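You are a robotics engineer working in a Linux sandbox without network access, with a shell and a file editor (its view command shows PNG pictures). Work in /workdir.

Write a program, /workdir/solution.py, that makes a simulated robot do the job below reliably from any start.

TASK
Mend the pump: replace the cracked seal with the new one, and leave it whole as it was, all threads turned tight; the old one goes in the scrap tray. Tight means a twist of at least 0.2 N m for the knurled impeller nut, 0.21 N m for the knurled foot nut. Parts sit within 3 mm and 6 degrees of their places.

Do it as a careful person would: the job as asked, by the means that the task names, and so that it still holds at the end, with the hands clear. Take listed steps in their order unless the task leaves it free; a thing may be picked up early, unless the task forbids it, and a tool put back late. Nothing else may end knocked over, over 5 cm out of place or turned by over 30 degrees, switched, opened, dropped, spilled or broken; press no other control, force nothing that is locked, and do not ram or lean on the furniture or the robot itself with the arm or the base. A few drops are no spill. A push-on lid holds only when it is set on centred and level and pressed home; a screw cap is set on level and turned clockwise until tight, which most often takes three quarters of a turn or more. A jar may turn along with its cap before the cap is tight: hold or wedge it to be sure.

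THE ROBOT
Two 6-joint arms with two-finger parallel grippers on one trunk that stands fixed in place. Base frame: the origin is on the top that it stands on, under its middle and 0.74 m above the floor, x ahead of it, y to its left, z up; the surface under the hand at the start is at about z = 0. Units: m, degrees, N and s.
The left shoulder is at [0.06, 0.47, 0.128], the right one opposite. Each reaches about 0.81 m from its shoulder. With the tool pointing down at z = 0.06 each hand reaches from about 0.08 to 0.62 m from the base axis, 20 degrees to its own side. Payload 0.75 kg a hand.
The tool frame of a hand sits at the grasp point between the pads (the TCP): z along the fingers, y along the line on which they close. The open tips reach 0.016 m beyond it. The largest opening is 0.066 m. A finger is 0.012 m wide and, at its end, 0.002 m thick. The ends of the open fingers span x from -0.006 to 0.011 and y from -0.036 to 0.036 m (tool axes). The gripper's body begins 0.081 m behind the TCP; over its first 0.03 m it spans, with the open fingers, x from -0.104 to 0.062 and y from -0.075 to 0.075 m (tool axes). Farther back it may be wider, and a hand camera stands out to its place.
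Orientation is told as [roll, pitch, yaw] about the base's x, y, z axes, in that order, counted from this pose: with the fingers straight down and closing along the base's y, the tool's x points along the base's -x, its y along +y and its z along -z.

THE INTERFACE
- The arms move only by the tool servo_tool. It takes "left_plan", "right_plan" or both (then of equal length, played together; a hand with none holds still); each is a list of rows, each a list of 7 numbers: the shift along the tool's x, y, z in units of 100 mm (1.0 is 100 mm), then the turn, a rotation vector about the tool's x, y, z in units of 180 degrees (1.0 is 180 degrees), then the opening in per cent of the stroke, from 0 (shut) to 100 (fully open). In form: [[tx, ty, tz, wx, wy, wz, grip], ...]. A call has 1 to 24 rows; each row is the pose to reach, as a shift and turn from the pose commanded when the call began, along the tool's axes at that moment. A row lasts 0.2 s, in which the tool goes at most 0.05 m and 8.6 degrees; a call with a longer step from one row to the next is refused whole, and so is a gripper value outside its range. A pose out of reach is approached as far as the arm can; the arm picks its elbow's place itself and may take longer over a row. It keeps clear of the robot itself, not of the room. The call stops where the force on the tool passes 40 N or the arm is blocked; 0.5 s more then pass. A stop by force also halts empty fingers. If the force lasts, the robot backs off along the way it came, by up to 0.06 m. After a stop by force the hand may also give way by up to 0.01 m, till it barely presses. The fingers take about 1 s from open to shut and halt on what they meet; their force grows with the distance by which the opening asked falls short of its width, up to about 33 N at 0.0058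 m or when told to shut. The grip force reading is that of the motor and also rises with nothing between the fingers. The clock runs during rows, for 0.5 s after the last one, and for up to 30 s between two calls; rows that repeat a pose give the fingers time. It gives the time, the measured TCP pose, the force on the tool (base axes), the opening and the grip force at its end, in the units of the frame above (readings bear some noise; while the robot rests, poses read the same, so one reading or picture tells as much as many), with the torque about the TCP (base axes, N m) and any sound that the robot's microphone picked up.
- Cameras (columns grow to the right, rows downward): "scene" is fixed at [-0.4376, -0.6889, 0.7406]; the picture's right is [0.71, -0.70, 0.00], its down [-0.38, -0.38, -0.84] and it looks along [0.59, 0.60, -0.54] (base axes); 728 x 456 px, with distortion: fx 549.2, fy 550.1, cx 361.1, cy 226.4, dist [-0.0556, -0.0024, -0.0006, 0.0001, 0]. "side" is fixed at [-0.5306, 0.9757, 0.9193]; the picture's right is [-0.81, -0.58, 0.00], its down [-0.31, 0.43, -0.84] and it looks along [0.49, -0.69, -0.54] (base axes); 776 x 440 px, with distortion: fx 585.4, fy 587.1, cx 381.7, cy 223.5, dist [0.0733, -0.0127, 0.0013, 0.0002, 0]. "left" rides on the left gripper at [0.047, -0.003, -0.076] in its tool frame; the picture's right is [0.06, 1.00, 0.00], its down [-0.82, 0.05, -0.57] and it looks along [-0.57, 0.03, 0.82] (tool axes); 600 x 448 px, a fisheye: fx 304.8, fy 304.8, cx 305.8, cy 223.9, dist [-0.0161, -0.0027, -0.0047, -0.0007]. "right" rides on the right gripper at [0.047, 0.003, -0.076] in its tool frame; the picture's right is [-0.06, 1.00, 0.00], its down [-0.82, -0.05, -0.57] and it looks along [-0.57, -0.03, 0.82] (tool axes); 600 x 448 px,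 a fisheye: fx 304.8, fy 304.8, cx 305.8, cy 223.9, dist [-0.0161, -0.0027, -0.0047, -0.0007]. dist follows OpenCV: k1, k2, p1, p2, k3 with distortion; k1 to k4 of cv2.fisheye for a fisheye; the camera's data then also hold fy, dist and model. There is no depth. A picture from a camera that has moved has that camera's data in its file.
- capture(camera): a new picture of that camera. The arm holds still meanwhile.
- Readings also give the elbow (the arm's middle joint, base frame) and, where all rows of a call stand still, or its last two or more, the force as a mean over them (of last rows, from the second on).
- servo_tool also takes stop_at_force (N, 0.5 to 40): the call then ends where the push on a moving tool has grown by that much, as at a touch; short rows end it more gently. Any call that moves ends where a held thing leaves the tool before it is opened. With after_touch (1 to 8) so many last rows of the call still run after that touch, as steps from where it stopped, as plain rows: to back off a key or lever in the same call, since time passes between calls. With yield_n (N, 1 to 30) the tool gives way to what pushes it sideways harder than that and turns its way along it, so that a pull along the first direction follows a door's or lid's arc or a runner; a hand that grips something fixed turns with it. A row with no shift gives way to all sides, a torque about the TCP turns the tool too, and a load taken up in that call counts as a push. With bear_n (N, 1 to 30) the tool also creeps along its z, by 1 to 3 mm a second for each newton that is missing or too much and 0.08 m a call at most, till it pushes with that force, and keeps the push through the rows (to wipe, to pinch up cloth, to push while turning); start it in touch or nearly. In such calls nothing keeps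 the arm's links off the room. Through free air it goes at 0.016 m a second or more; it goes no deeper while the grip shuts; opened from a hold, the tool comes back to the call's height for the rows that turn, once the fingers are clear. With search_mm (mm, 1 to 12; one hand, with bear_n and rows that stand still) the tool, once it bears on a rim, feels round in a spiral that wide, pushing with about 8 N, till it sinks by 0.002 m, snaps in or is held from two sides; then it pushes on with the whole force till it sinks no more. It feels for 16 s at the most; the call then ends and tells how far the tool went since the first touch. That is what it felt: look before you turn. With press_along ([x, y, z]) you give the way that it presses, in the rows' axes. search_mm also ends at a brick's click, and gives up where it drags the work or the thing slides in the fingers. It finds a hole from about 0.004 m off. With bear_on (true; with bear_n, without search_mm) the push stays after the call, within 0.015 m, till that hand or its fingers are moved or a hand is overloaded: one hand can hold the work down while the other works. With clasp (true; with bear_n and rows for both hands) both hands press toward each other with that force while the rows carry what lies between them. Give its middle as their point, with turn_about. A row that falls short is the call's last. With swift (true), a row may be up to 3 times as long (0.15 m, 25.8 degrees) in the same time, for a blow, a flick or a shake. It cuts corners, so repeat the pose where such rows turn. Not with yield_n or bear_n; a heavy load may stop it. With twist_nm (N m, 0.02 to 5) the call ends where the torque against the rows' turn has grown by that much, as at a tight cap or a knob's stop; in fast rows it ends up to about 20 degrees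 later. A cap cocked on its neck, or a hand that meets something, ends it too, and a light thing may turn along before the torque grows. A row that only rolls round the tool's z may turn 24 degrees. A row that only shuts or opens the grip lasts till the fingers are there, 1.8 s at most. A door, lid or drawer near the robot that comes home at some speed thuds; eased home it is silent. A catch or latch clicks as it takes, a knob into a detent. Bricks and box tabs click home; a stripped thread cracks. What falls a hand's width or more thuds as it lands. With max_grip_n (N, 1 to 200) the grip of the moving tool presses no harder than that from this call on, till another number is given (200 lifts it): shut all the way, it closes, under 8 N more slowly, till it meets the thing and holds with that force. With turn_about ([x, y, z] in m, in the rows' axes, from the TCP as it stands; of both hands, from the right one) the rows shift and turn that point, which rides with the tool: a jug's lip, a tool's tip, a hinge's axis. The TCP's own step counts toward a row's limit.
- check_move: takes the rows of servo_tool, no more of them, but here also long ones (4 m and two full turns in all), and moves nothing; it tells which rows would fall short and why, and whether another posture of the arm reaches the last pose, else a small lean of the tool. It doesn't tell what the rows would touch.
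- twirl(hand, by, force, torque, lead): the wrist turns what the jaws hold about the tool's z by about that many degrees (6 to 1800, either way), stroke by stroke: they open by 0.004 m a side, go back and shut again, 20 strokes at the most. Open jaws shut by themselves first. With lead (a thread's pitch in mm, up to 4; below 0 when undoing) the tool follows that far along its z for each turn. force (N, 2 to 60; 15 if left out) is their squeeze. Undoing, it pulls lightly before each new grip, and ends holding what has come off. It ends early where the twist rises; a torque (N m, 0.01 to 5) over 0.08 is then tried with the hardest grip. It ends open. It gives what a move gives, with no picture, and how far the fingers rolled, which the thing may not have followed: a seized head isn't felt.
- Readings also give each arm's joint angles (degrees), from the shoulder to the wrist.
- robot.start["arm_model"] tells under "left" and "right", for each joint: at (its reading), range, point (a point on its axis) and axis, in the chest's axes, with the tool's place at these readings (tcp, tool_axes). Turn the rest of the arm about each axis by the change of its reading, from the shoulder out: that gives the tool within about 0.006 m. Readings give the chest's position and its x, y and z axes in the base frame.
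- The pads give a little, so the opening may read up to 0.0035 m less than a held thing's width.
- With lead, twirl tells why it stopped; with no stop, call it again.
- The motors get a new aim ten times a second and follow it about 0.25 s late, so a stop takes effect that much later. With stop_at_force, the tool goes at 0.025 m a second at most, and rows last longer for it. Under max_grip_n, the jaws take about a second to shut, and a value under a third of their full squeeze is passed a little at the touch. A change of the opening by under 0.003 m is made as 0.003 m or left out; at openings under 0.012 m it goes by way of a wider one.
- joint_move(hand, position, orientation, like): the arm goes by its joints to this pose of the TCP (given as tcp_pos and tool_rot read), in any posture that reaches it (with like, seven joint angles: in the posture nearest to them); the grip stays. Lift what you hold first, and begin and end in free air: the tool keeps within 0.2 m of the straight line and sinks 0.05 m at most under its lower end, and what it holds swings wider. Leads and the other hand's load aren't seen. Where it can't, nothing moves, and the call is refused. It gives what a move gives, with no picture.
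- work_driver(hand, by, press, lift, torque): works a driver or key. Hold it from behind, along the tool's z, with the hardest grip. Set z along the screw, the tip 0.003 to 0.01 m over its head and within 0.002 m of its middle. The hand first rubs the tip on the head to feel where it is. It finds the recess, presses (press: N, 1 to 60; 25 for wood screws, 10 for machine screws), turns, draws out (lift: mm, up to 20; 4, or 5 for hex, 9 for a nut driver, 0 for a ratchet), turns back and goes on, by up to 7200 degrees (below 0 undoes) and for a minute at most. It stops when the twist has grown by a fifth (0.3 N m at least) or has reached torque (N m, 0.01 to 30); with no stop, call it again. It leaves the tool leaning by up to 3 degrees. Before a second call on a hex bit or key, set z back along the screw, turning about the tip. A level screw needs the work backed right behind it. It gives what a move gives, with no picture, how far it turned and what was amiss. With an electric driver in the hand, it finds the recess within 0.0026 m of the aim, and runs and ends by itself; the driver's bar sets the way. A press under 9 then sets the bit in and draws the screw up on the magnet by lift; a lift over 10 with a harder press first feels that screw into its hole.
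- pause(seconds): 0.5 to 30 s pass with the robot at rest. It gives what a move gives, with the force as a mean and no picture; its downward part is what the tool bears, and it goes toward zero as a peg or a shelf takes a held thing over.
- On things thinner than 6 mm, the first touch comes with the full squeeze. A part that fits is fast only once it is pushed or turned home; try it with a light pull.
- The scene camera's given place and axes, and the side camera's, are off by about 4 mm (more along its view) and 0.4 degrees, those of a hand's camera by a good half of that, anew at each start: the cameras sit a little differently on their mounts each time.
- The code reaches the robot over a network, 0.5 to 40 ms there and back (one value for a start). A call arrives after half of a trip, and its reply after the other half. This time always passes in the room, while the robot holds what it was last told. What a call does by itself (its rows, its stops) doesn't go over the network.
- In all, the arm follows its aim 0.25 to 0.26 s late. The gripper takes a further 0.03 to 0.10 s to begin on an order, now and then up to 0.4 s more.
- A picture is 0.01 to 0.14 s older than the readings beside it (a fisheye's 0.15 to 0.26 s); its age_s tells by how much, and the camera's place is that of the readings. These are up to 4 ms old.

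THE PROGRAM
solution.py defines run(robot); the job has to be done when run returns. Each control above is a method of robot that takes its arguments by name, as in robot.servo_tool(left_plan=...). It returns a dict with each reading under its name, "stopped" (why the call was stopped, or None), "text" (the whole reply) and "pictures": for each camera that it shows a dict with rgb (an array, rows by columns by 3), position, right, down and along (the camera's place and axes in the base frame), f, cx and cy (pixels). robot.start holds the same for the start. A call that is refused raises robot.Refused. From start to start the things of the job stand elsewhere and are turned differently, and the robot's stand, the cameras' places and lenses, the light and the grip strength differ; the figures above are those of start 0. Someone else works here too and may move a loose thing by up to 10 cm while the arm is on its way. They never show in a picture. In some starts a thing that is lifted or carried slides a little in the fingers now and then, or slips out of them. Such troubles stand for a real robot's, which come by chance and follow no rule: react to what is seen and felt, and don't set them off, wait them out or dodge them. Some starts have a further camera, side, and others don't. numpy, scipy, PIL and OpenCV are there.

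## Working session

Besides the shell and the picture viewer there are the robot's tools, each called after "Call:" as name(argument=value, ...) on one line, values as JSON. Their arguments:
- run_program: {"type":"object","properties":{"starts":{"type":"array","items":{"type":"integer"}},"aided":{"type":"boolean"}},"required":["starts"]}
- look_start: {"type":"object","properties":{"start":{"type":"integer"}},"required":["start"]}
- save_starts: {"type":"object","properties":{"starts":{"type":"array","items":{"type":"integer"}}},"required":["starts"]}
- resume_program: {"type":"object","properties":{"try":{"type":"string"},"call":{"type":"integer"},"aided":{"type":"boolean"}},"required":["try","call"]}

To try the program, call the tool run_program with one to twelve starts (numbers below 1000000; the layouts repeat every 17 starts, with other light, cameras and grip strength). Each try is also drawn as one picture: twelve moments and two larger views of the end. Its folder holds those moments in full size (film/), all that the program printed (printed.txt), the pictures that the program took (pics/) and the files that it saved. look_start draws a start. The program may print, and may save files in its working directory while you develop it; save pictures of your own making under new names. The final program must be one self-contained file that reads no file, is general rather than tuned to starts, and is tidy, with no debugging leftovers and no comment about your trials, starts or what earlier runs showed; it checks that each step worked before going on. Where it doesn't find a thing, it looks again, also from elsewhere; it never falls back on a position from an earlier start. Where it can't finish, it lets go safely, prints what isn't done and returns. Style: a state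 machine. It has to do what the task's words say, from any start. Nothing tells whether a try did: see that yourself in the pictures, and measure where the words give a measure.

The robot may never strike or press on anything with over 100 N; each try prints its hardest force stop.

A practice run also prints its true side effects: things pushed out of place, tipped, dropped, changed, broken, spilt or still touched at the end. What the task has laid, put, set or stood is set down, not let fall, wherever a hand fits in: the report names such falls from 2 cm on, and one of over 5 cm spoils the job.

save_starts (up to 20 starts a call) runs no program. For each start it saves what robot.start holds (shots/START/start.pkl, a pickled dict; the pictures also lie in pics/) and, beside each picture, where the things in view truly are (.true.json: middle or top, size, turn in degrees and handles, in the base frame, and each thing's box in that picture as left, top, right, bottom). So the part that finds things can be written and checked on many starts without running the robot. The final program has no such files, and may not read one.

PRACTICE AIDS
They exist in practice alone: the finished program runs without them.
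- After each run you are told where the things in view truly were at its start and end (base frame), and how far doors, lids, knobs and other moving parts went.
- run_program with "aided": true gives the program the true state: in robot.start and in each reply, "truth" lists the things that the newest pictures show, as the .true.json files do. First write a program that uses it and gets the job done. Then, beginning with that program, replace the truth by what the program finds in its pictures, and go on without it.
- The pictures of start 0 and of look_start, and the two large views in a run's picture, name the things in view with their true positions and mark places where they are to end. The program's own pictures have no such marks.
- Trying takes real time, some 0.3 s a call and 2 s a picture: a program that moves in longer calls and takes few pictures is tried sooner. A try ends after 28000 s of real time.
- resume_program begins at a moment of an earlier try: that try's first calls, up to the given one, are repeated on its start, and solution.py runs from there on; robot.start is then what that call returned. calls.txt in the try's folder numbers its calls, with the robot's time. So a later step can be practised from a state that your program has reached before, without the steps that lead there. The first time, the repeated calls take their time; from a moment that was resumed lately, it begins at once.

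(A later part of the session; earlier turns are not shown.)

```bash
cd /workdir && sed -n 1,310p src/50_job.py
```

```text
# ---------------------------------------------------------------- the job

LEAD_OF_THREAD = 1.25 * MM
LOOK_HEIGHT = 0.048  # a hand stops this far over the bench, above the tallest part, to look
GUARD = 28           # the push at which a descent into the parts' level is stopped


class State(Enum):
    SURVEY = auto()
    CHOOSE = auto()
    SEARCH = auto()
    UNSCREW = auto()
    LIFT_OFF = auto()
    FETCH = auto()
    DELIVER = auto()
    PARK = auto()
    SCRAP = auto()
    FIT = auto()
    SCREW_DOWN = auto()
    TIGHTEN = auto()
    CHECK = auto()
    RECOVER = auto()
    GIVE_UP = auto()
    WITHDRAW = auto()
    DONE = auto()


PATIENCE = {State.SURVEY: 4, State.UNSCREW: 5, State.SEARCH: 8, State.FETCH: 20, State.CHOOSE: 99, State.DELIVER: 99}


class Job:
    """The state machine. Each state is the method of its name, and gives the next state."""

    def __init__(self, robot):
        self.robot = robot
        self.arms = [Arm(robot, side) for side in ("left", "right")]
        self.rests = {arm: arm.nearest(pointing_down((0.3, arm.shoulder[1], max(arm.tool[2, 3], 0.32)), 0))
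                      for arm in self.arms}
        self.bench = Bench(self.arms)
        self.arm, self.part, self.hold = self.arms[0], None, None
        self.state, self.visits, self.bumps = State.SURVEY, Counter(), 0

    def step(self):
        state = self.state
        self.visits[state, self.part] += 1
        try:
            if self.visits[state, self.part] > PATIENCE.get(state, 12) or state is State.CHOOSE and self.bumps > 8:
                self.state = State.GIVE_UP
            else:
                self.state = getattr(self, state.name.lower())()
        except (Trouble, Bump, self.robot.Refused, ValueError) as trouble:
            print(f"{state.name.lower()}: {trouble}")
            self.bumps += isinstance(trouble, Bump)
            self.state = {State.GIVE_UP: State.WITHDRAW, State.WITHDRAW: State.DONE}.get(state, State.RECOVER)

    # -- small steps

    @property
    def holding(self):
        return self.part is not None and self.part.spot is Spot.HAND

    def load(self):
        """The held part as a solid, if there is one."""
        return [(self.part.shape, self.arm.tool @ self.hold)] if self.holding else []

    def use(self, arm):
        if arm is not self.arm:
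            self.travel(self.rests[self.arm])
            self.arm = arm

    def travel(self, goal):
        load = carry(self.hold, self.part.shape.cloud) if self.holding else None
        for waypoint in self.bench.route(self.arm, goal, load):
            self.arm.move(waypoint)
            if self.holding:
                self.feel_grip()

    def rise(self, height):
        if self.arm.tool[2, 3] < 0.3:
            self.arm.push(self.arm.nearest(shift(z=height) @ self.arm.tool))

    def look(self):
        view = self.arm.look()
        if self.holding:
            self.part.pose = self.arm.tool @ self.hold
        return view

    def look_at(self, target, distance, rolls=(0, 60, -60, 120, -120)):
        """A picture of the target from the first of these wrist rolls that is free, or None."""
        load = carry(self.hold, self.part.shape.cloud) if self.holding else None
        for rolled in rolls:
            tool = self.bench.vantage(self.arm, target, distance, rolled * DEG, load)
            if tool is not None:
                self.travel(tool)
                return self.look()
        return None

    def take_bearings(self, view, but=None):
        """Correct the arm's pose from the pump in this view."""
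        hiding = ROBOT + self.load() + ([but.solid] if but else [])
        if not any(self.arm.learn_place(view, self.bench.landmarks(but), hiding, wide) for wide in (False, True)):
            raise Trouble("the pump does not look as it should")

    def feel_grip(self):
        if self.arm.opening < self.part.width / 3:
            raise Trouble(f"the {self.part.name} has left the fingers")

    def see_grip(self, view):
        """Find how the part lies in the fingers, where it may have slid."""
        tool = self.arm.tool
        held, pinch = [(self.part.shape, tool @ self.hold)], tool @ shift(z=PINCH_DEPTH)
        turn = 1.5 * self.part.eared
        fit = view.fit(held, pinch, spread([1.2, 0.7, 1.2], [0.7, 1.5, turn]), search=8)
        slides = [np.array([0, 0, depth * MM, 0, tilt * DEG, yaw * DEG])
                  for depth, tilt, yaw in product((0, 4, 8), (0, 8, -8, 16, -16), {0, 4 * turn, -4 * turn})]
        slid = view.fit(held, pinch, spread([4, 0.8, 5], [1, 10, 2 * turn]), guesses=slides, search=22)
        if slid.support > fit.support + 0.12:
            fit = slid
        if fit.support > self.part.plain - 0.15:
            self.part.pose = fit.motion @ tool @ self.hold
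            self.hold = inverse(tool) @ self.part.pose

    def take(self, tool, **bounds):
        """Shut the fingers on the part with the tool at this pose."""
        self.arm.settle(tool, **bounds)
        self.hold = inverse(self.arm.tool) @ self.part.pose
        self.hold[1, 3], self.part.handled = 0, True
        self.arm.set_opening(0)
        if abs(self.arm.opening - self.part.width) > 3.5 * MM:
            raise Trouble(f"the fingers do not close on the {self.part.name}")
        self.part.hunt = None

    def let_go(self):
        self.arm.set_opening(self.part.width + FINGER_ROOM)

    def reach_over(self, rolled):
        """Bring the open hand over a part on the pump; the tool's pose for taking it."""
        part = self.part
        self.use(self.bench.fitter(part))
        self.let_go()
        yaw = wrap(self.arm.bearing(part.pose[:3, 3]) - rolled - yaw_of(part.pose))
        part.hand_yaw = np.sign(yaw) * 90 * DEG if part.eared else yaw
        tool = grasp(part, part.pose, part.hand_yaw)
        self.travel(shift(z=max(0.025, 0.172 - tool[2, 3])) @ tool)
        self.take_bearings(self.arm.look(), but=None if part.home else part)
        return tool

    def grip_nut(self, rolled, off_centre=0.0):
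        """Take a fresh grip on the nut, with the wrist rolled back to this angle."""
        arm, place = self.arm, self.part.pose[:3, 3]
        if arm.grip == 0:
            self.let_go()
        if abs(rolled - arm.rolled) > 5 * DEG:
            arm.roll(rolled - arm.rolled)
        self.take(grasp(self.part, upright(place), yaw_of(arm.tool)) @ shift(x=-off_centre), across=1.2 * MM,
                  along=1.5 * MM, turn=2 * DEG, tries=4)

    def turn_nut(self, angle, **options):
        """Turn the held nut along its thread; how far it went."""
        before = self.arm.rolled
        self.arm.roll(angle, LEAD_OF_THREAD, **options)
        turned = self.arm.rolled - before
        self.part.pose = shift(z=-LEAD_OF_THREAD * turned / (2 * np.pi)) @ self.part.pose
        self.part.pose[2, 3] = max(self.part.pose[2, 3], self.part.seat[2, 3])
        self.feel_grip()
        return turned

    def nut_is_free(self):
        """Pull lightly, and on till there is resistance: a nut that is off its thread comes along."""
        arm, start = self.arm, self.arm.tool
        for height in (0.006, 0.009, 0.012):
            arm.push(shift(z=height) @ start)
            if arm.tool[2, 3] > start[2, 3] + 0.003 or arm.force[2] < -2 * FREE_FORCE:
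                break
        return arm.tool[2, 3] > start[2, 3] + 0.003

    def twist(self):
        self.arm.wait()
        return self.arm.torque[2]

    def peer(self, target, distance, attempt):
        """A picture of a place, with the nearer hand if both are free and from a side that varies; or None."""
        with suppress(Trouble):
            if not self.holding:
                self.use(min(self.arms, key=lambda arm: arm.span(target) - 0.12 * (arm is self.arm)))
                self.arm.set_opening(STROKE)
            return self.look_at(target, distance, np.roll([0, 90, -90, 150, -45, 45], -attempt))
        return None

    def locate(self, part, looks):
        """Look for a lost part, outward from where it last was, till two views agree on it; whether they do."""
        bench, seat = self.bench, self.bench.pump @ part.seat
        part.home = False
        if part.hunt is None:
            perches = bench.perches(part)
            part.hunt = Hunt(perches, np.exp(-apart(perches[:, :2], part.pose[:2, 3]) / 0.1))
            over_pin = apart(part.pose[:2, 3], seat[:2, 3]) < 0.05 and part.floor(part.pose) > seat[2, 3] - 0.02
            for attempt in range(3 * over_pin):
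                view = self.peer(part.middle(seat), 0.08, attempt)
                seen = view and bench.on_pin(view, part)
                if seen is not None:
                    part.pose, part.spot = seen, Spot.PUMP
                    return True
        perches, chance = part.hunt.perches, part.hunt.chance
        nearness = np.exp(-cdist(perches, perches, "sqeuclidean") / 0.04 ** 2)
        for attempt in range(looks):
            best = np.argmax(nearness @ chance / np.sqrt(nearness.sum(1)))
            chance *= 1 - 0.5 * nearness[best]
            view = self.peer(perches[best], 0.15, attempt)
            if view is None:
                continue
            chance[bench.shown(view, part, perches)] *= 0.15
            for merit, place in bench.find(view, part, perches)[:3]:
                if merit >= 0 and self.confirm(part, part.middle(place), attempt + 1):
                    return True
                part.hunt.glimpses.append(part.middle(place))
        return False

    def confirm(self, part, middle, attempt, faint=False):
        """Whether a lost part shows in a closer look; a faint sighting counts only at the very same place."""
        view, perches = self.peer(middle, 0.08, attempt), part.hunt.perches
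        for merit, seen in self.bench.find(view, part, perches[apart(perches, middle) < 0.04]) if view else []:
            if merit >= 0 or faint and apart(part.middle(seen), middle) < 0.008:
                part.pose, part.spot, part.hand_yaw = seen, Spot.BENCH, None
                return True
        return False

    def revisit(self, part, looks):
        """Look again where a lost part has most often seemed to be; whether it is there."""
        glimpses = part.hunt.glimpses
        for attempt in range(min(looks, len(glimpses))):
            likeliest = glimpses.pop(np.argmax((cdist(glimpses, glimpses) < 0.008).sum(1)))
            if self.confirm(part, likeliest, attempt, faint=True):
                return True
        return False

    def watch(self, view):
        """See that the parts that were laid down near the hand are still there."""
        for part in self.bench.parts:
            if part.spot is Spot.BENCH and part is not self.part and self.bench.gone(view, part):
                part.spot = Spot.UNKNOWN
                self.locate(part, 5)
                raise Trouble(f"the {part.name} is not where it was")

    def set_down(self, place):
        """Stand the held part on something, by touch, and see that it stays there."""
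        arm, part = self.arm, self.part
        part.tried.append((arm, place @ inverse(self.hold)))
        self.travel(shift(z=LOOK_HEIGHT) @ place @ inverse(self.hold))
        view = self.look()
        self.see_grip(view)
        self.watch(view)
        tool = place @ inverse(self.hold)
        arm.move(shift(z=0.009) @ tool, stop_at_force=GUARD)
        arm.settle(shift(z=0.007) @ tool, across=2 * MM, along=3 * MM, tries=2)
        if not arm.lower(shift(z=-0.016) @ tool) or arm.tool[2, 3] > tool[2, 3] + 0.009:
            raise Trouble(f"the {part.name} does not come to rest where it should")
        self.let_go()
        felt = part.at_rest(arm.tool @ self.hold)
        off_level = part.floor(felt) - part.floor(place)
        part.pose = shift(z=np.clip(off_level, -2 * MM, 2 * MM) - off_level) @ felt
        part.spot, part.tried = Spot.BENCH, []
        self.rise(0.045)
        seen = self.bench.sight(self.look(), part, part.pose, 0.012)
        if seen is None:
            part.spot = Spot.UNKNOWN
        else:
            part.pose, part.hand_yaw = seen, yaw_of(inverse(seen) @ arm.tool)

    def overview(self):
        """Learn how the camera sits on the hand; views of the bench from high up, the last from the rest."""
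        arm, views = self.arm, []
        place = np.array([0.22, 0.4 * arm.shoulder[1], self.rests[arm][2, 3]])
        arm.move(arm.nearest(pointing_down(place, arm.bearing(place))))
        for opening in (STROKE / 2, STROKE):
            arm.set_opening(opening)
            arm.learn_seat()
        views.append(arm.look())
        arm.move(self.rests[arm])
        return [*views, arm.look()]

    def calibrate(self):
        """Learn the arm's true pose from views of the pump; those views."""
        arm, views = self.arm, []
        for rolled, distance, x, y in ((0, 0.14, 0, 0), (-80, 0.11, 0.04, 0.05), (-150, 0.09, 0.03, -0.05),
                                       (0, 0.08, 0, 0.07), (80, 0.11, -0.03, -0.05), (150, 0.09, 0, 0.03)):
            view = self.look_at(carry(self.bench.pump, (x, y, 0.15)), distance, [rolled])
            if view and arm.learn_place(view, self.bench.landmarks(), ROBOT, wide=len(views) < 3):
                views.append(view)
        if len(views) < 3:
            raise Trouble(f"the {arm.side} hand does not get a good view of the pump")
        return views

    def refind(self, place, marks, shape, at, target):
        """The pose of the tray or the leaflet, from a close look where it was last seen; None if it is not there."""
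        view = self.look_at(carry(place, target), 0.16)
        if view is None:
            return place
        found, score = match([view], marks, around(place[:3, 3], 0.14))
        if score < 0.25:
            return None
        turns = [np.r_[np.zeros(5), turn * DEG] for turn in range(-14, 15, 2)]
        fits = [(view.fit([(shape, near @ at)], near, spread([10, 10, 1.5], [0.3, 0.3, 8]),
                          self.bench.landmarks() + self.load(), turns, 20), near) for near in (place, found)]
        fit, near = max(fits, key=lambda pair: pair[0].support)
        found = fit.motion @ near if fit.support > 0.55 else found
        return upright((*found[:2, 3], 0), yaw_of(found))
```

```bash
cd /workdir && sed -n 311,620p src/50_job.py
```

```text
    def refind_tray(self):
        found = self.refind(self.bench.tray, TRAY_MARKS, TRAY, np.eye(4), (0, 0, 0.03))
        if found is None:
            self.bench.tray = match(self.room_views(), TRAY_MARKS, GROUND)[0]
            raise Trouble("the scrap tray is not where it was")
        self.bench.tray = found

    def room_views(self):
        return [View(self.robot.capture(camera=name)["pictures"][name])
                for name in self.robot.start["pictures"] if name not in ("left", "right")]

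    # -- the states

    def survey(self):
        """Find the pump, the tray and the leaflet, and calibrate both arms on the pump."""
        bench, views = self.bench, self.room_views()
        for self.arm in self.arms:
            self.arm.move(self.rests[self.arm])
        for self.arm in self.arms:
            views += self.overview()
        pump, score = match(views, PUMP_MARKS, GROUND)
        if score < 0.5:
            raise Trouble("the pump is not in sight")
        bench.place_pump(pump)
        bench.tray = match(views, TRAY_MARKS, GROUND)[0]
        bench.leaflet = match(views, LEAFLET_MARKS, GROUND)[0]
        near, far = sorted(self.arms, key=lambda arm: arm.span(pump[:3, 3]))
        self.arm, close_views = near, []
        for arm in (near, far):
            self.use(arm)
            close_views += self.calibrate()
            if arm is near:
                motion = arm.shed_stand()
                bench.place_pump(motion @ bench.pump)
                for view in close_views:
                    view.pose, view.hand = motion @ view.pose, motion @ view.hand
            if arm is min(self.arms, key=lambda arm: arm.span(bench.leaflet[:3, 3])):
                closer = self.refind(bench.leaflet, LEAFLET_MARKS, LEAFLET_BOARD, LEAFLET_LEAN, (0, -0.1, 0.1))
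                bench.leaflet = bench.leaflet if closer is None else closer
            if arm is min(self.arms, key=lambda arm: arm.span(bench.tray[:3, 3])):
                self.refind_tray()
        seal = bench.new_seal
        seal.pose = bench.pump
        perches = bench.perches(seal)
        for place in (place for view in close_views for merit, place in bench.find(view, seal, perches) if merit >= 0):
            seal.pose, seal.spot = place, Spot.BENCH
            break
        return State.CHOOSE

    def choose(self):
        """Pick the part to deal with next: any that is lost or astray, then down the stack and up again."""
        bench = self.bench
        for self.part in bench.parts:
            if self.part.spot is Spot.UNKNOWN:
                return State.SEARCH
        if bench.handover is None:
            bench.handover = bench.berth(bench.old_seal, self.arms)
        for self.part in bench.parts:
            if bench.astray(self.part):
                return State.FETCH
        if bench.old_seal.spot is Spot.PUMP:
            self.part = bench.mounted()[-1]
            return State.UNSCREW if self.part.tight else State.LIFT_OFF
        self.part = bench.due if bench.scrapped else bench.old_seal
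        if self.part is None:
            return State.WITHDRAW
        if self.part.spot is Spot.BENCH:
            return State.FETCH
        return State.SCREW_DOWN if self.part.tight else State.LIFT_OFF

    def search(self):
        if any(self.locate(self.part, 15) or self.revisit(self.part, 5) for _ in range(2)):
            return State.CHOOSE
        print(f"search: the {self.part.name} is nowhere to be seen")
        return State.GIVE_UP

    def unscrew(self):
        """Turn a nut off its thread, stroke by stroke."""
        part = self.part
        self.reach_over(STROKE_TURN / 2)
        part.home = False
        for _ in range(16):
            self.grip_nut(STROKE_TURN / 2)
            broken = 0.0
            if part.pose[2, 3] < part.seat[2, 3] + 0.5 * MM:
                broken = self.turn_nut(-35 * DEG)
                if self.twist() < -0.2:
                    continue
            self.turn_nut(-STROKE_TURN - broken)
            if part.pose[2, 3] > part.seat[2, 3] + THREAD_START - 1.2 * MM and self.nut_is_free():
                part.spot = Spot.HAND
                self.rise(0.012)
                self.feel_grip()
                return State.DELIVER
            part.pose[2, 3] = min(part.pose[2, 3], part.seat[2, 3] + THREAD_START)
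        raise Trouble(f"the {part.name} does not come off")

    def lift_off(self):
        """Draw a part straight up off its pin."""
        part = self.part
        self.take(self.reach_over(0.0))
        part.spot, part.home = Spot.HAND, False
        self.arm.push(shift(z=part.seat[2, 3] + part.entry + 0.01 - part.pose[2, 3]) @ part.pose @ inverse(self.hold))
        self.feel_grip()
        return State.DELIVER

    def fetch(self):
        """Take a part up from the bench, with the arm that will need it if that one has a good grasp."""
        bench, part = self.bench, self.part
        found = bench.taker(part, part.pose)
        if found is None:
            part.spot, part.tried = Spot.UNKNOWN, part.tried + [(None, part.pose)]
            raise Trouble(f"no hand gets at the {part.name}")
        (arm, tool), planned_for = found, part.pose
        self.use(arm)
        part.tried.append((self.arm, tool))
        self.let_go()
        self.travel(shift(z=LOOK_HEIGHT) @ tool)
        for doubt, height in ((0.022, 0.022), (0.005, 0.003)):
            view = self.look()
            seen = bench.sight(view, part, part.pose, doubt)
            if seen is None:
                part.spot = Spot.UNKNOWN
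                raise Trouble(f"the {part.name} is not where it was")
            tool, part.pose = seen @ inverse(part.pose) @ tool, seen
            change = difference(seen, planned_for)
            if np.linalg.norm(change[:2]) > 0.01 or np.linalg.norm(change[3:]) > 20 * DEG:
                part.tried.pop()
                return State.FETCH
            self.watch(view)
            self.arm.move(shift(z=height) @ tool, stop_at_force=GUARD)
        self.take(tool)
        part.spot, part.tried = Spot.HAND, []
        self.rise(0.025)
        self.feel_grip()
        return State.DELIVER

    def deliver(self):
        """Decide where the held part goes; one that this hand cannot bring there is put down for a fresh grasp."""
        bench, part = self.bench, self.part
        if part is bench.old_seal:
            return State.PARK if bench.tray_berth(self.arm, self.hold) is None else State.SCRAP
        if part is not bench.due or bench.seating(self.arm, part, self.hold) is None:
            return State.PARK
        return State.FIT

    def park(self):
        bench, part = self.bench, self.part
        self.set_down(bench.berth_leaving_room(part, [self.arm, bench.deliverer(part)], self.hold))
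        return State.CHOOSE

    def scrap(self):
        self.refind_tray()
        place = self.bench.tray_berth(self.arm, self.hold)
        if place is None:
            return State.PARK
        self.set_down(place)
        self.refind_tray()
        return State.CHOOSE

    def fit(self):
        """Line the held part up over its pin by sight, and lower it by touch."""
        arm, part = self.arm, self.part
        seat = self.bench.seating(arm, part, self.hold)

        def above(height):
            return shift(z=height) @ seat @ inverse(self.hold)

        self.travel(above(part.entry + 0.016))
        for gap in (0.008, 0.003):
            view = self.look()
            self.see_grip(view)
            if self.bench.seating(arm, part, self.hold) is None:
                raise Trouble(f"the {part.name} has slid in the fingers")
            self.take_bearings(view)
            arm.settle(above(part.entry + gap), across=0.3 * MM if gap < 0.005 else MM, along=1.8 * MM)
        if part.tight:
            arm.lower(above(0.0))
        else:
            if arm.lower(above(part.entry - 0.008)) or arm.lower(above(0.008), step=7 * MM):
                raise Trouble(f"the {part.name} misses its pin")
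            arm.lower(above(-0.01))
        place = arm.tool @ self.hold
        if place[2, 3] - seat[2, 3] > (THREAD_START if part.tight else 0) + 0.0035:
            raise Trouble(f"the {part.name} does not go down")
        part.pose, part.spot = seat, Spot.PUMP
        if part.tight:
            part.pose = shift(z=THREAD_START) @ seat
            return State.SCREW_DOWN
        return State.CHECK

    def screw_down(self):
        """Start a nut on its thread under a light push, and run it down till it bears."""
        arm, part = self.arm, self.part
        if arm.grip > 0:
            self.reach_over(-STROKE_TURN / 2)
            self.grip_nut(-STROKE_TURN / 2)
            arm.lower(shift(z=-0.007) @ arm.tool)
        turned = self.turn_nut(STROKE_TURN, twist_nm=0.15)
        if not arm.stopped and self.nut_is_free():
            part.spot = Spot.HAND
            raise Trouble(f"the {part.name} does not catch its thread")
        while not arm.stopped:
            if turned > 9 * 2 * np.pi:
                raise Trouble(f"the {part.name} does not come to bear")
            self.grip_nut(-STROKE_TURN / 2)
            turned += self.turn_nut(STROKE_TURN, twist_nm=0.15)
        return State.TIGHTEN

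    def tighten(self):
        """Turn the nut on in small steps till the twist is well over what it needs."""
        arm, part = self.arm, self.part
        self.let_go()
        arm.roll(-40 * DEG - arm.rolled)
        arm.roll(8 * DEG, 0)
        friction, peak = self.twist(), 0.0
        for reserve in (1.35, 1.3, 1.2, 1.1):
            self.grip_nut(-32 * DEG, off_centre=2 * MM)
            for _ in range(10):
                self.turn_nut(3 * DEG)
                peak = max(peak, arm.torque[2] - friction)
                if peak > 1.55 * part.tight:
                    break
            if peak > reserve * part.tight:
                print(f"{part.name}: tightened to {peak:.2f} N m")
                return State.CHECK
        raise Trouble(f"the {part.name} takes only {peak:.2f} N m")

    def check(self):
        """Let go, and see that the part sits in its place."""
        part = self.part
        self.let_go()
        self.rise(max(0.03, 0.18 - self.arm.tool[2, 3]))
        view = self.arm.look()
        self.take_bearings(view, but=part)
        fit = view.fit([part.solid], part.pose, spread([1, 1, 3], [2, 2, 2 * part.eared]), self.bench.landmarks(part),
                       [np.array([0, 0, height * MM, 0, 0, 0]) for height in (0, 4, 8)], 5)
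        part.pose = fit.motion @ part.pose
        seat = self.bench.pump @ part.seat
        if fit.support < part.plain - 0.2 or apart(part.pose[:3, 3], seat[:3, 3]) > 0.003:
            raise Trouble(f"the {part.name} does not sit in its place")
        part.pose, part.home = upright((*part.pose[:2, 3], seat[2, 3]), yaw_of(part.pose)), True
        return State.CHOOSE

    def recover(self):
        """Get the hand free, with the part if it still has it."""
        arm, part = self.arm, self.part
        arm.wait()
        if self.bench.new_seal.pose is None:
            arm.move(arm.nearest(shift(z=self.rests[arm][2, 3] - arm.tool[2, 3]) @ arm.tool))
            arm.move(self.rests[arm])
            return State.SURVEY
        if self.holding and arm.opening > part.width / 3:
            place, seat = arm.tool @ self.hold, self.bench.pump @ part.seat
            on_pin = apart(place[:2, 3], seat[:2, 3]) < 0.02
            self.rise(max((seat[2, 3] + part.entry + 0.012 - place[2, 3]) * on_pin, 0.012))
            return State.DELIVER
        if part is not None and arm.grip == 0:
            if arm.opening < part.width - 3.5 * MM:
                part.pose, part.spot = arm.tool @ self.hold, Spot.UNKNOWN
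            self.let_go()
        self.rise(0.03)
        return State.CHOOSE

    def give_up(self):
        if self.holding:
            self.recover()
        if self.holding:
            self.park()
        return State.WITHDRAW

    def withdraw(self):
        if self.arm.grip == 0 and not self.holding:
            self.let_go()
        if self.bench.pump is not None:
            self.travel(self.rests[self.arm])
        return State.DONE

    def undone(self):
        bench = self.bench
        return ["the cracked seal is not in the scrap tray"] * (not bench.scrapped) + [
            f"the {part.name} is not {'tight' if part.tight else 'seated'} in its place"
            for part in bench.stack if part.spot is not Spot.PUMP or not part.home]


def run(robot):
    job = Job(robot)
    while job.state is not State.DONE:
        job.step()
    print("Not done: " + "; ".join(job.undone()) if job.undone() else "The pump is mended.")
```

```bash
cd /workdir && cat env.py ed.py harness.py mk.sh crop.py l5.py; ls runs/040_start132 runs/040_start133; grep -E "==|FOUND|PRINT|!!|CRASH|find" runs/040_start133/log.txt | tail -40
```

```text
import glob,pickle,os,sys,time
for _f in sorted(glob.glob('/workdir/src/*.py')): exec(compile(open(_f).read(),_f,'exec'))
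np.set_printoptions(suppress=True,linewidth=200)
from top import truth
from mont import mont
def md(x): return np.round(np.r_[x[:3]/MM,x[3:6]/DEG],1)
def draw(view,things,others=(),zoom=2,col=(0,255,0),im=None):
    if im is None: im=cv2.resize(view.rgb[:,:,::-1],None,fx=zoom,fy=zoom,interpolation=cv2.INTER_CUBIC)
    for u in view.outline(things,others)[1]: cv2.circle(im,tuple(np.round(((u+.5)*zoom-.5)*16).astype(int)),12,col,-1,cv2.LINE_AA,4)
    return im
def fat(d):
    v=View(d); v.clear=d['clear']; v.hand=d.get('hand'); v.opening=d.get('opening',0); return v
G=lambda p:type('g',(),p)
def start(k): return pickle.load(open(f'/workdir/shots/{k}/start.pkl','rb'))
def tp(k,n):
    t=[t for t in truth(k) if t['name']==n][0]; return upright((*t.get('centre',t.get('top'))[:2],0),t['yaw']*DEG)
exec(open('/workdir/harness.py').read().split('def install')[0].replace('def print(','def _print('))
def lv(run,n):
    f=glob.glob(f'/workdir/runs/{run}/views/{n:04d}.pkl')[0]; d=pickle.load(open(f,'rb'))
    d['rgb']=cv2.imdecode(d['rgb'],1); d['clear']=cv2.imdecode(d['clear'],0); v=fat(d); v.truth=d['truth']
    return v,undump(d['job'],None)
def ids(run): return sorted(int(os.path.basename(f)[:4]) for f in glob.glob(f'/workdir/runs/{run}/views/*.pkl'))
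def state(run,n): return undump(open(glob.glob(f'/workdir/runs/{run}/states/{n:04d}.pkl')[0],'rb').read(),None)
def sub(f,*pairs):
    import glob
    p=glob.glob(f'/workdir/src/{f}*')[0]; s=open(p).read()
    for a,b in zip(pairs[::2],pairs[1::2]):
        assert s.count(a)==1,(s.count(a),a); s=s.replace(a,b)
    open(p,'w').write(s)
def between(f,a,b,new):
    import glob
    p=glob.glob(f'/workdir/src/{f}*')[0]; s=open(p).read(); assert s.count(a)==1,(s.count(a),a); i=s.index(a); j=s.index(b,i+1) if b else len(s)
    open(p,'w').write(s[:i]+new+s[j:])
# development harness: exec'd after the sources
import pickle,sys,time,traceback,builtins,os
np.set_printoptions(suppress=True,linewidth=200)
def md(x): return ' '.join(f'{v:.1f}' for v in np.r_[x[:3]/MM,x[3:6]/DEG])
class Proxy:
    def __init__(s,r,n=0): s.r,s.n,s.t,s.start,s.Refused,s.last=r,n,0,r.start,r.Refused,None
    def __getattr__(s,k):
        f=getattr(s.r,k)
        def g(**a):
            x=f(**a); s.n+=1; s.t=x.get('t',s.t); s.last=x
            for l in x['text'].split('\n'):
                if any(w in l.lower() for w in('sound','heard','stopped','short','thud','click','crack')) and 'truth' not in l: log('   !!',k,l[:200])
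            return x
        return g
R=None; J=None; LOG=None; NV=[0]; QUIET=[0]
def log(*a): builtins.print(f'{R.n:4d} {R.t:6.0f}',*a,file=LOG,flush=True)
def print(*a): log('PRINT',*a); builtins.print(*a)
def wrap_method(cls,name,after):
    f=getattr(cls,name)
    def g(s,*a,**k):
        r=f(s,*a,**k); after(s,r,*a,**k); return r
    setattr(cls,name,g)
def _look(s,v):
    v.id=NV[0]=R.n; os.makedirs('views',exist_ok=True)
    pickle.dump(dict(rgb=cv2.imencode('.png',v.rgb)[1],f=v.focal[0],fy=v.focal[1],cx=v.centre[0],cy=v.centre[1],dist=v.dist,model='fisheye',position=v.pose[:3,3].copy(),right=v.pose[:3,0].copy(),down=v.pose[:3,1].copy(),along=v.pose[:3,2].copy(),clear=cv2.imencode('.png',v.clear)[1],hand=v.hand,opening=v.opening,job=dump(J),truth=R.last.get('truth')),open(f'views/{v.id:04d}.pkl','wb'))
    log('  look',s.side,np.round(s.tool[:3,3]/MM),f'rolled {s.rolled/DEG:.0f} tilt {180-tilt_of(s.tool)/DEG:.0f}')
def dump(job):
    rs=[job.robot]; job.robot=None
    for a in job.arms: a.robot=None
    import io
    class P(pickle.Pickler):
        def persistent_id(s,o):
            if isinstance(o,Shape): return next(k for k,v in globals().items() if v is o)
            if isinstance(o,Enum): return f'{type(o).__name__}.{o.name}'
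            if isinstance(o,type) and o in(Job,Arm,Bench,Part): return o.__name__
    b=io.BytesIO()
    st=dict(job={k:v for k,v in job.__dict__.items() if k not in('arms','rests','bench','arm','part','troubles','visits')},arms=[a.__dict__ for a in job.arms],rests=[job.rests[a] for a in job.arms],arm=job.arms.index(job.arm),
        part=None if job.part is None else job.bench.parts.index(job.part),parts=[{k:getattr(p,k) for k in ('spot','home','pose','hand_yaw','handled')} for p in job.bench.parts],bench={k:v for k,v in job.bench.__dict__.items() if k not in('arms','parts','stack','old_seal','new_seal')})
    P(b).dump(st); job.robot=rs[0]
    for a in job.arms: a.robot=rs[0]
    return b.getvalue()
def undump(b,robot):
    import io
    class U(pickle.Unpickler):
        def persistent_load(s,k): return eval(k.replace('Spot.TRAY','Spot.BENCH'))
    st=U(io.BytesIO(b)).load(); job=Job(robot if robot is not None and 'arm_model' in robot.start and len(robot.start['pictures'])>2 else type('r',(),dict(start=pickle.load(open('/workdir/shots/0/start.pkl','rb')))))
    job.robot=robot; job.__dict__.update(st['job'],robot=robot)
    for a,d,r in zip(job.arms,st['arms'],st['rests']): a.__dict__.update(d,robot=robot); job.rests[a]=r
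    job.arm=job.arms[st['arm']]; job.bench.__dict__.update(st['bench'])
    for p,d in zip(job.bench.parts,st['parts']): p.__dict__.update({'handled':True,**d})
    job.part=None if st['part'] is None else job.bench.parts[st['part']]
    return job
def install():
    wrap_method(Arm,'look',_look)
    def _fit(s,f,things,*a,**k):
        if not QUIET[0]: log('    fit',[n for n,v in globals().items() if v is things[0][0]][:1],f'sup {f.support:.2f}/{f.weakest:.2f} n {f.count}',md(f.twist))
    wrap_method(View,'fit',_fit)
    ff=Bench.find
    def find(s,view,part,*a,**k):
        QUIET[0]=1; rs=ff(s,view,part,*a,**k)
        for m,r in rs:
            f=s._fit_near(view,part,r,.003); log('    find',part.name,getattr(view,'id',0),np.round(part.middle(r)/MM),round(tilt_of(r)/DEG),f'merit {m:.2f} {f.support:.2f} {f.weakest:.2f} clutter {s._clutter(view,part,r):.2f}')
        QUIET[0]=0; return rs
    Bench.find=find
    gg=Bench.gone
    def gone(s,*a):
        QUIET[0]=1; r=gg(s,*a); QUIET[0]=0; return r
    Bench.gone=gone
    wrap_method(Arm,'settle',lambda s,r,goal,**k: log('    settle',md(difference(s.tool,goal))))
    wrap_method(Arm,'push',lambda s,r,goal: log('    push',md(difference(s.tool,goal)),f'z {s.tool[2,3]/MM:.1f} F',s.force))
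    wrap_method(Arm,'roll',lambda s,r,ang,*a,**k: log(f'    roll {ang/DEG:.0f} -> {s.rolled/DEG:.0f} T {s.torque[2]:.2f} w {s.opening/MM:.1f}',np.round(s.tool[:3,3]/MM,1),s.force) if s.grip==0 else None)
    wrap_method(Arm,'set_opening',lambda s,r,o: log(f'    shut w {s.opening/MM:.1f} z {s.tool[2,3]/MM:.1f} grip',R.last[s.side+'_grasp_force'],s.force) if o==0 else None)
    wrap_method(Job,'twist',lambda s,r: log(f'    twist {r:.2f}'))
    wrap_method(Job,'see_grip',lambda s,r,v: log('    hold',np.round(s.hold[:3,3]/MM,1),f'tilt {180-tilt_of(s.hold)/DEG:.1f}'))
    global match
    m=match
    def match(views,marks,allowed):
        p,sc=m(views,marks,allowed); log('    match',marks[0][3],len(views),np.round(p[:2,3]/MM),round(yaw_of(p)/DEG),f'{sc:.2f}'); return p,sc
def slip(way=0.0):
    a=J.arm; p=a.tool@J.hold; a.grip=100*(J.part.width+.02)/STROKE; d=a.tool[:3,:3].T@np.array([np.cos(way),np.sin(way),0])
    try: a._send([[*(d*.04*k),0,0,0,a.grip] for k in range(1,4)],a.aim)
    except Trouble: pass
    a.aim=a.angles+a.lag; a.set_opening(STROKE); a.wait(2); log('SLIP',J.part.name,np.round(p[:3,3]/MM))
    for t in R.capture(camera='scene').get('truth') or []:
        if J.part.name.split()[-1] in t['name']: log('  TRUTH',t['name'],t.get('centre'))
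    a.grip=0; a.opening=0.0
def run(robot,resume=globals().get('RESUME'),until=globals().get('UNTIL')):
    global R,J,LOG
    LOG=open('log.txt','w'); R=Proxy(robot,resume[1] if resume else 0); install(); os.makedirs('states',exist_ok=True)
    if resume:
        import glob
        R.start=dict(robot.start,pictures=dict.fromkeys(pickle.load(open(f'/workdir/runs/{resume[0]}/cams.pkl','rb'))))
        b=open(f'/workdir/runs/{resume[0]}/states/{resume[1]:04d}.pkl','rb').read(); J=undump(b,None); J.robot=R
        for a in J.arms: a.robot=R
    else: J=Job(R)
    pickle.dump(list(R.start['pictures']),open('cams.pkl','wb')); t0=time.time()
    if globals().get('EXP'):
        exec(open('/workdir/'+EXP).read(),globals()); return
    loop(until,t0)
def loop(until,t0):
    while J.state is not State.DONE:
        if not os.path.exists(f'states/{R.n:04d}.pkl'): open(f'states/{R.n:04d}.pkl','wb').write(dump(J))
        if J.state not in(State.CHOOSE,State.DELIVER): log('==',J.state.name,J.part and J.part.name,f'[{time.time()-t0:.0f}s]')
        if until and until(J): break
        was=J.state
        try: J.step()
        except Exception: log('CRASH',traceback.format_exc()); builtins.print('CRASH'); return
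        if was is State.SURVEY:
            B=J.bench
            for n,p in(('pump',B.pump),('tray',B.tray),('leaflet',B.leaflet),('seal',B.new_seal.pose)): log('  FOUND',n,None if p is None else (np.round(p[:3,3]/MM,1),round(yaw_of(p)/DEG,1)))
            for a in J.arms: log('  ERR',a.side,np.round(a.errors[:6]/DEG,1),md(a.errors[6:12]),np.round(a.errors[12:15]/MM,1),round(a.errors[15]/DEG,1))
    print('UNDONE',len(J.undone()),'troubles',sum(v for (k,_),v in J.visits.items() if k is State.RECOVER),f't {R.t:.0f} real {time.time()-t0:.0f}')
#!/bin/bash
# usage: mk.sh [python lines...]  -> development build with the harness;  mk.sh final -> clean build
cd /workdir
if [ "$1" = final ]; then cat src/*.py > solution.py; else ( cat src/*.py; for l in "$@"; do echo "$l"; done; cat harness.py ) > solution.py; fi
python3 -c "import ast;ast.parse(open('solution.py').read())" && wc -l solution.py
exec(open('env.py').read())
# usage: crop.py "[(run,n,(x,y,z)|None)]" cols half zoom  -> crops round a point (default: the job's part)
items=eval(sys.argv[1]); cols=int(sys.argv[2]); h=int(sys.argv[3]); z=float(sys.argv[4]); ims=[]
for run,n,p in items:
    v,j=lv(run,n); p=j.part.middle(j.part.pose) if p is None else np.array(p)*MM
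    c=v.project(p); im=cv2.getRectSubPix(np.ascontiguousarray(v.rgb[:,:,::-1]),(2*h,2*h),tuple(map(float,c))); ims.append(cv2.resize(im,None,fx=z,fy=z,interpolation=cv2.INTER_CUBIC))
mont(ims,'v/a.png',cols,1.0,[i[1] for i in items])
exec(open('env.py').read())
run=sys.argv[1]; ns=eval(sys.argv[2])
ims=[lv(run,n)[0].rgb[:,:,::-1] for n in ns]
mont(ims,'v/a.png',int(sys.argv[3]) if len(sys.argv)>3 else 3,float(sys.argv[4]) if len(sys.argv)>4 else 1.0,ns)
runs/040_start132:
calls.txt
cams.pkl
film
film.png
log.txt
pics
printed.txt
solution.py
states
views

runs/040_start133:
calls.txt
cams.pkl
film
film.png
log.txt
pics
printed.txt
solution.py
states
views
 240    373 == PARK strainer [557s]
 255    388 == LIFT_OFF spacer [580s]
 265    399 == PARK spacer [592s]
 281    417 == LIFT_OFF spacer [620s]
 291    430 == PARK spacer [636s]
 307    449 == LIFT_OFF suction plate [664s]
 317    463 == PARK suction plate [680s]
 332    479 == UNSCREW impeller nut [704s]
 375    561 == PARK impeller nut [796s]
 390    578 == LIFT_OFF impeller [819s]
 400    590 == PARK impeller [834s]
 416    607 == LIFT_OFF cracked seal [857s]
 429    621 == PARK cracked seal [872s]
 443    635 == FETCH cracked seal [895s]
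 459    656 == SCRAP cracked seal [917s]
 481    678 == FETCH new seal [953s]
 491    693 PRINT fetch: the new seal is not where it was
 491    693 == RECOVER new seal [972s]
 493    695 == SEARCH new seal [974s]
 505    711     find new seal 505 [176. 317.   6.] 0 merit -0.10 0.60 0.41 clutter 0.40
 533    758     find new seal 533 [258. 170.   7.] 0 merit -0.08 0.62 0.55 clutter 0.25
 539    771     find new seal 539 [40. 70.  7.] 0 merit 0.14 0.75 0.65 clutter 0.07
 546    788     find new seal 546 [39. 66.  8.] 0 merit 0.36 0.91 0.90 clutter 0.00
 546    788 == FETCH new seal [1086s]
 546    788 PRINT fetch: no hand gets at the new seal
 546    788 == RECOVER new seal [1086s]
 548    790 == SEARCH new seal [1089s]
 637    936     find new seal 637 [ 71. 268.  13.] 0 merit -0.03 0.51 0.42 clutter 0.81
 653    969     find new seal 653 [39. 66.  7.] 0 merit 0.39 0.94 0.93 clutter 0.00
 657    975     find new seal 657 [39. 65.  7.] 0 merit 0.32 0.89 0.88 clutter 0.04
 657    975 == FETCH new seal [1304s]
 657    975 PRINT fetch: no hand gets at the new seal
 657    975 == RECOVER new seal [1304s]
 659    977 == SEARCH new seal [1307s]
 677   1008     find new seal 677 [259. 167.   5.] 0 merit -0.09 0.57 0.52 clutter 0.15
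 697   1039     find new seal 697 [258. 169.   7.] 0 merit -0.06 0.57 0.45 clutter 0.11
 806   1210 PRINT search: the new seal is nowhere to be seen
 806   1210 == GIVE_UP new seal [1563s]
 806   1210 == WITHDRAW new seal [1563s]
 807   1215 PRINT UNDONE 9 troubles 3 t 1215 real 1566
```

```bash
cd /workdir && python3 l5.py 040_start133 "[539,546,653,657]" 2 1.0
```

```text
(no output)
```

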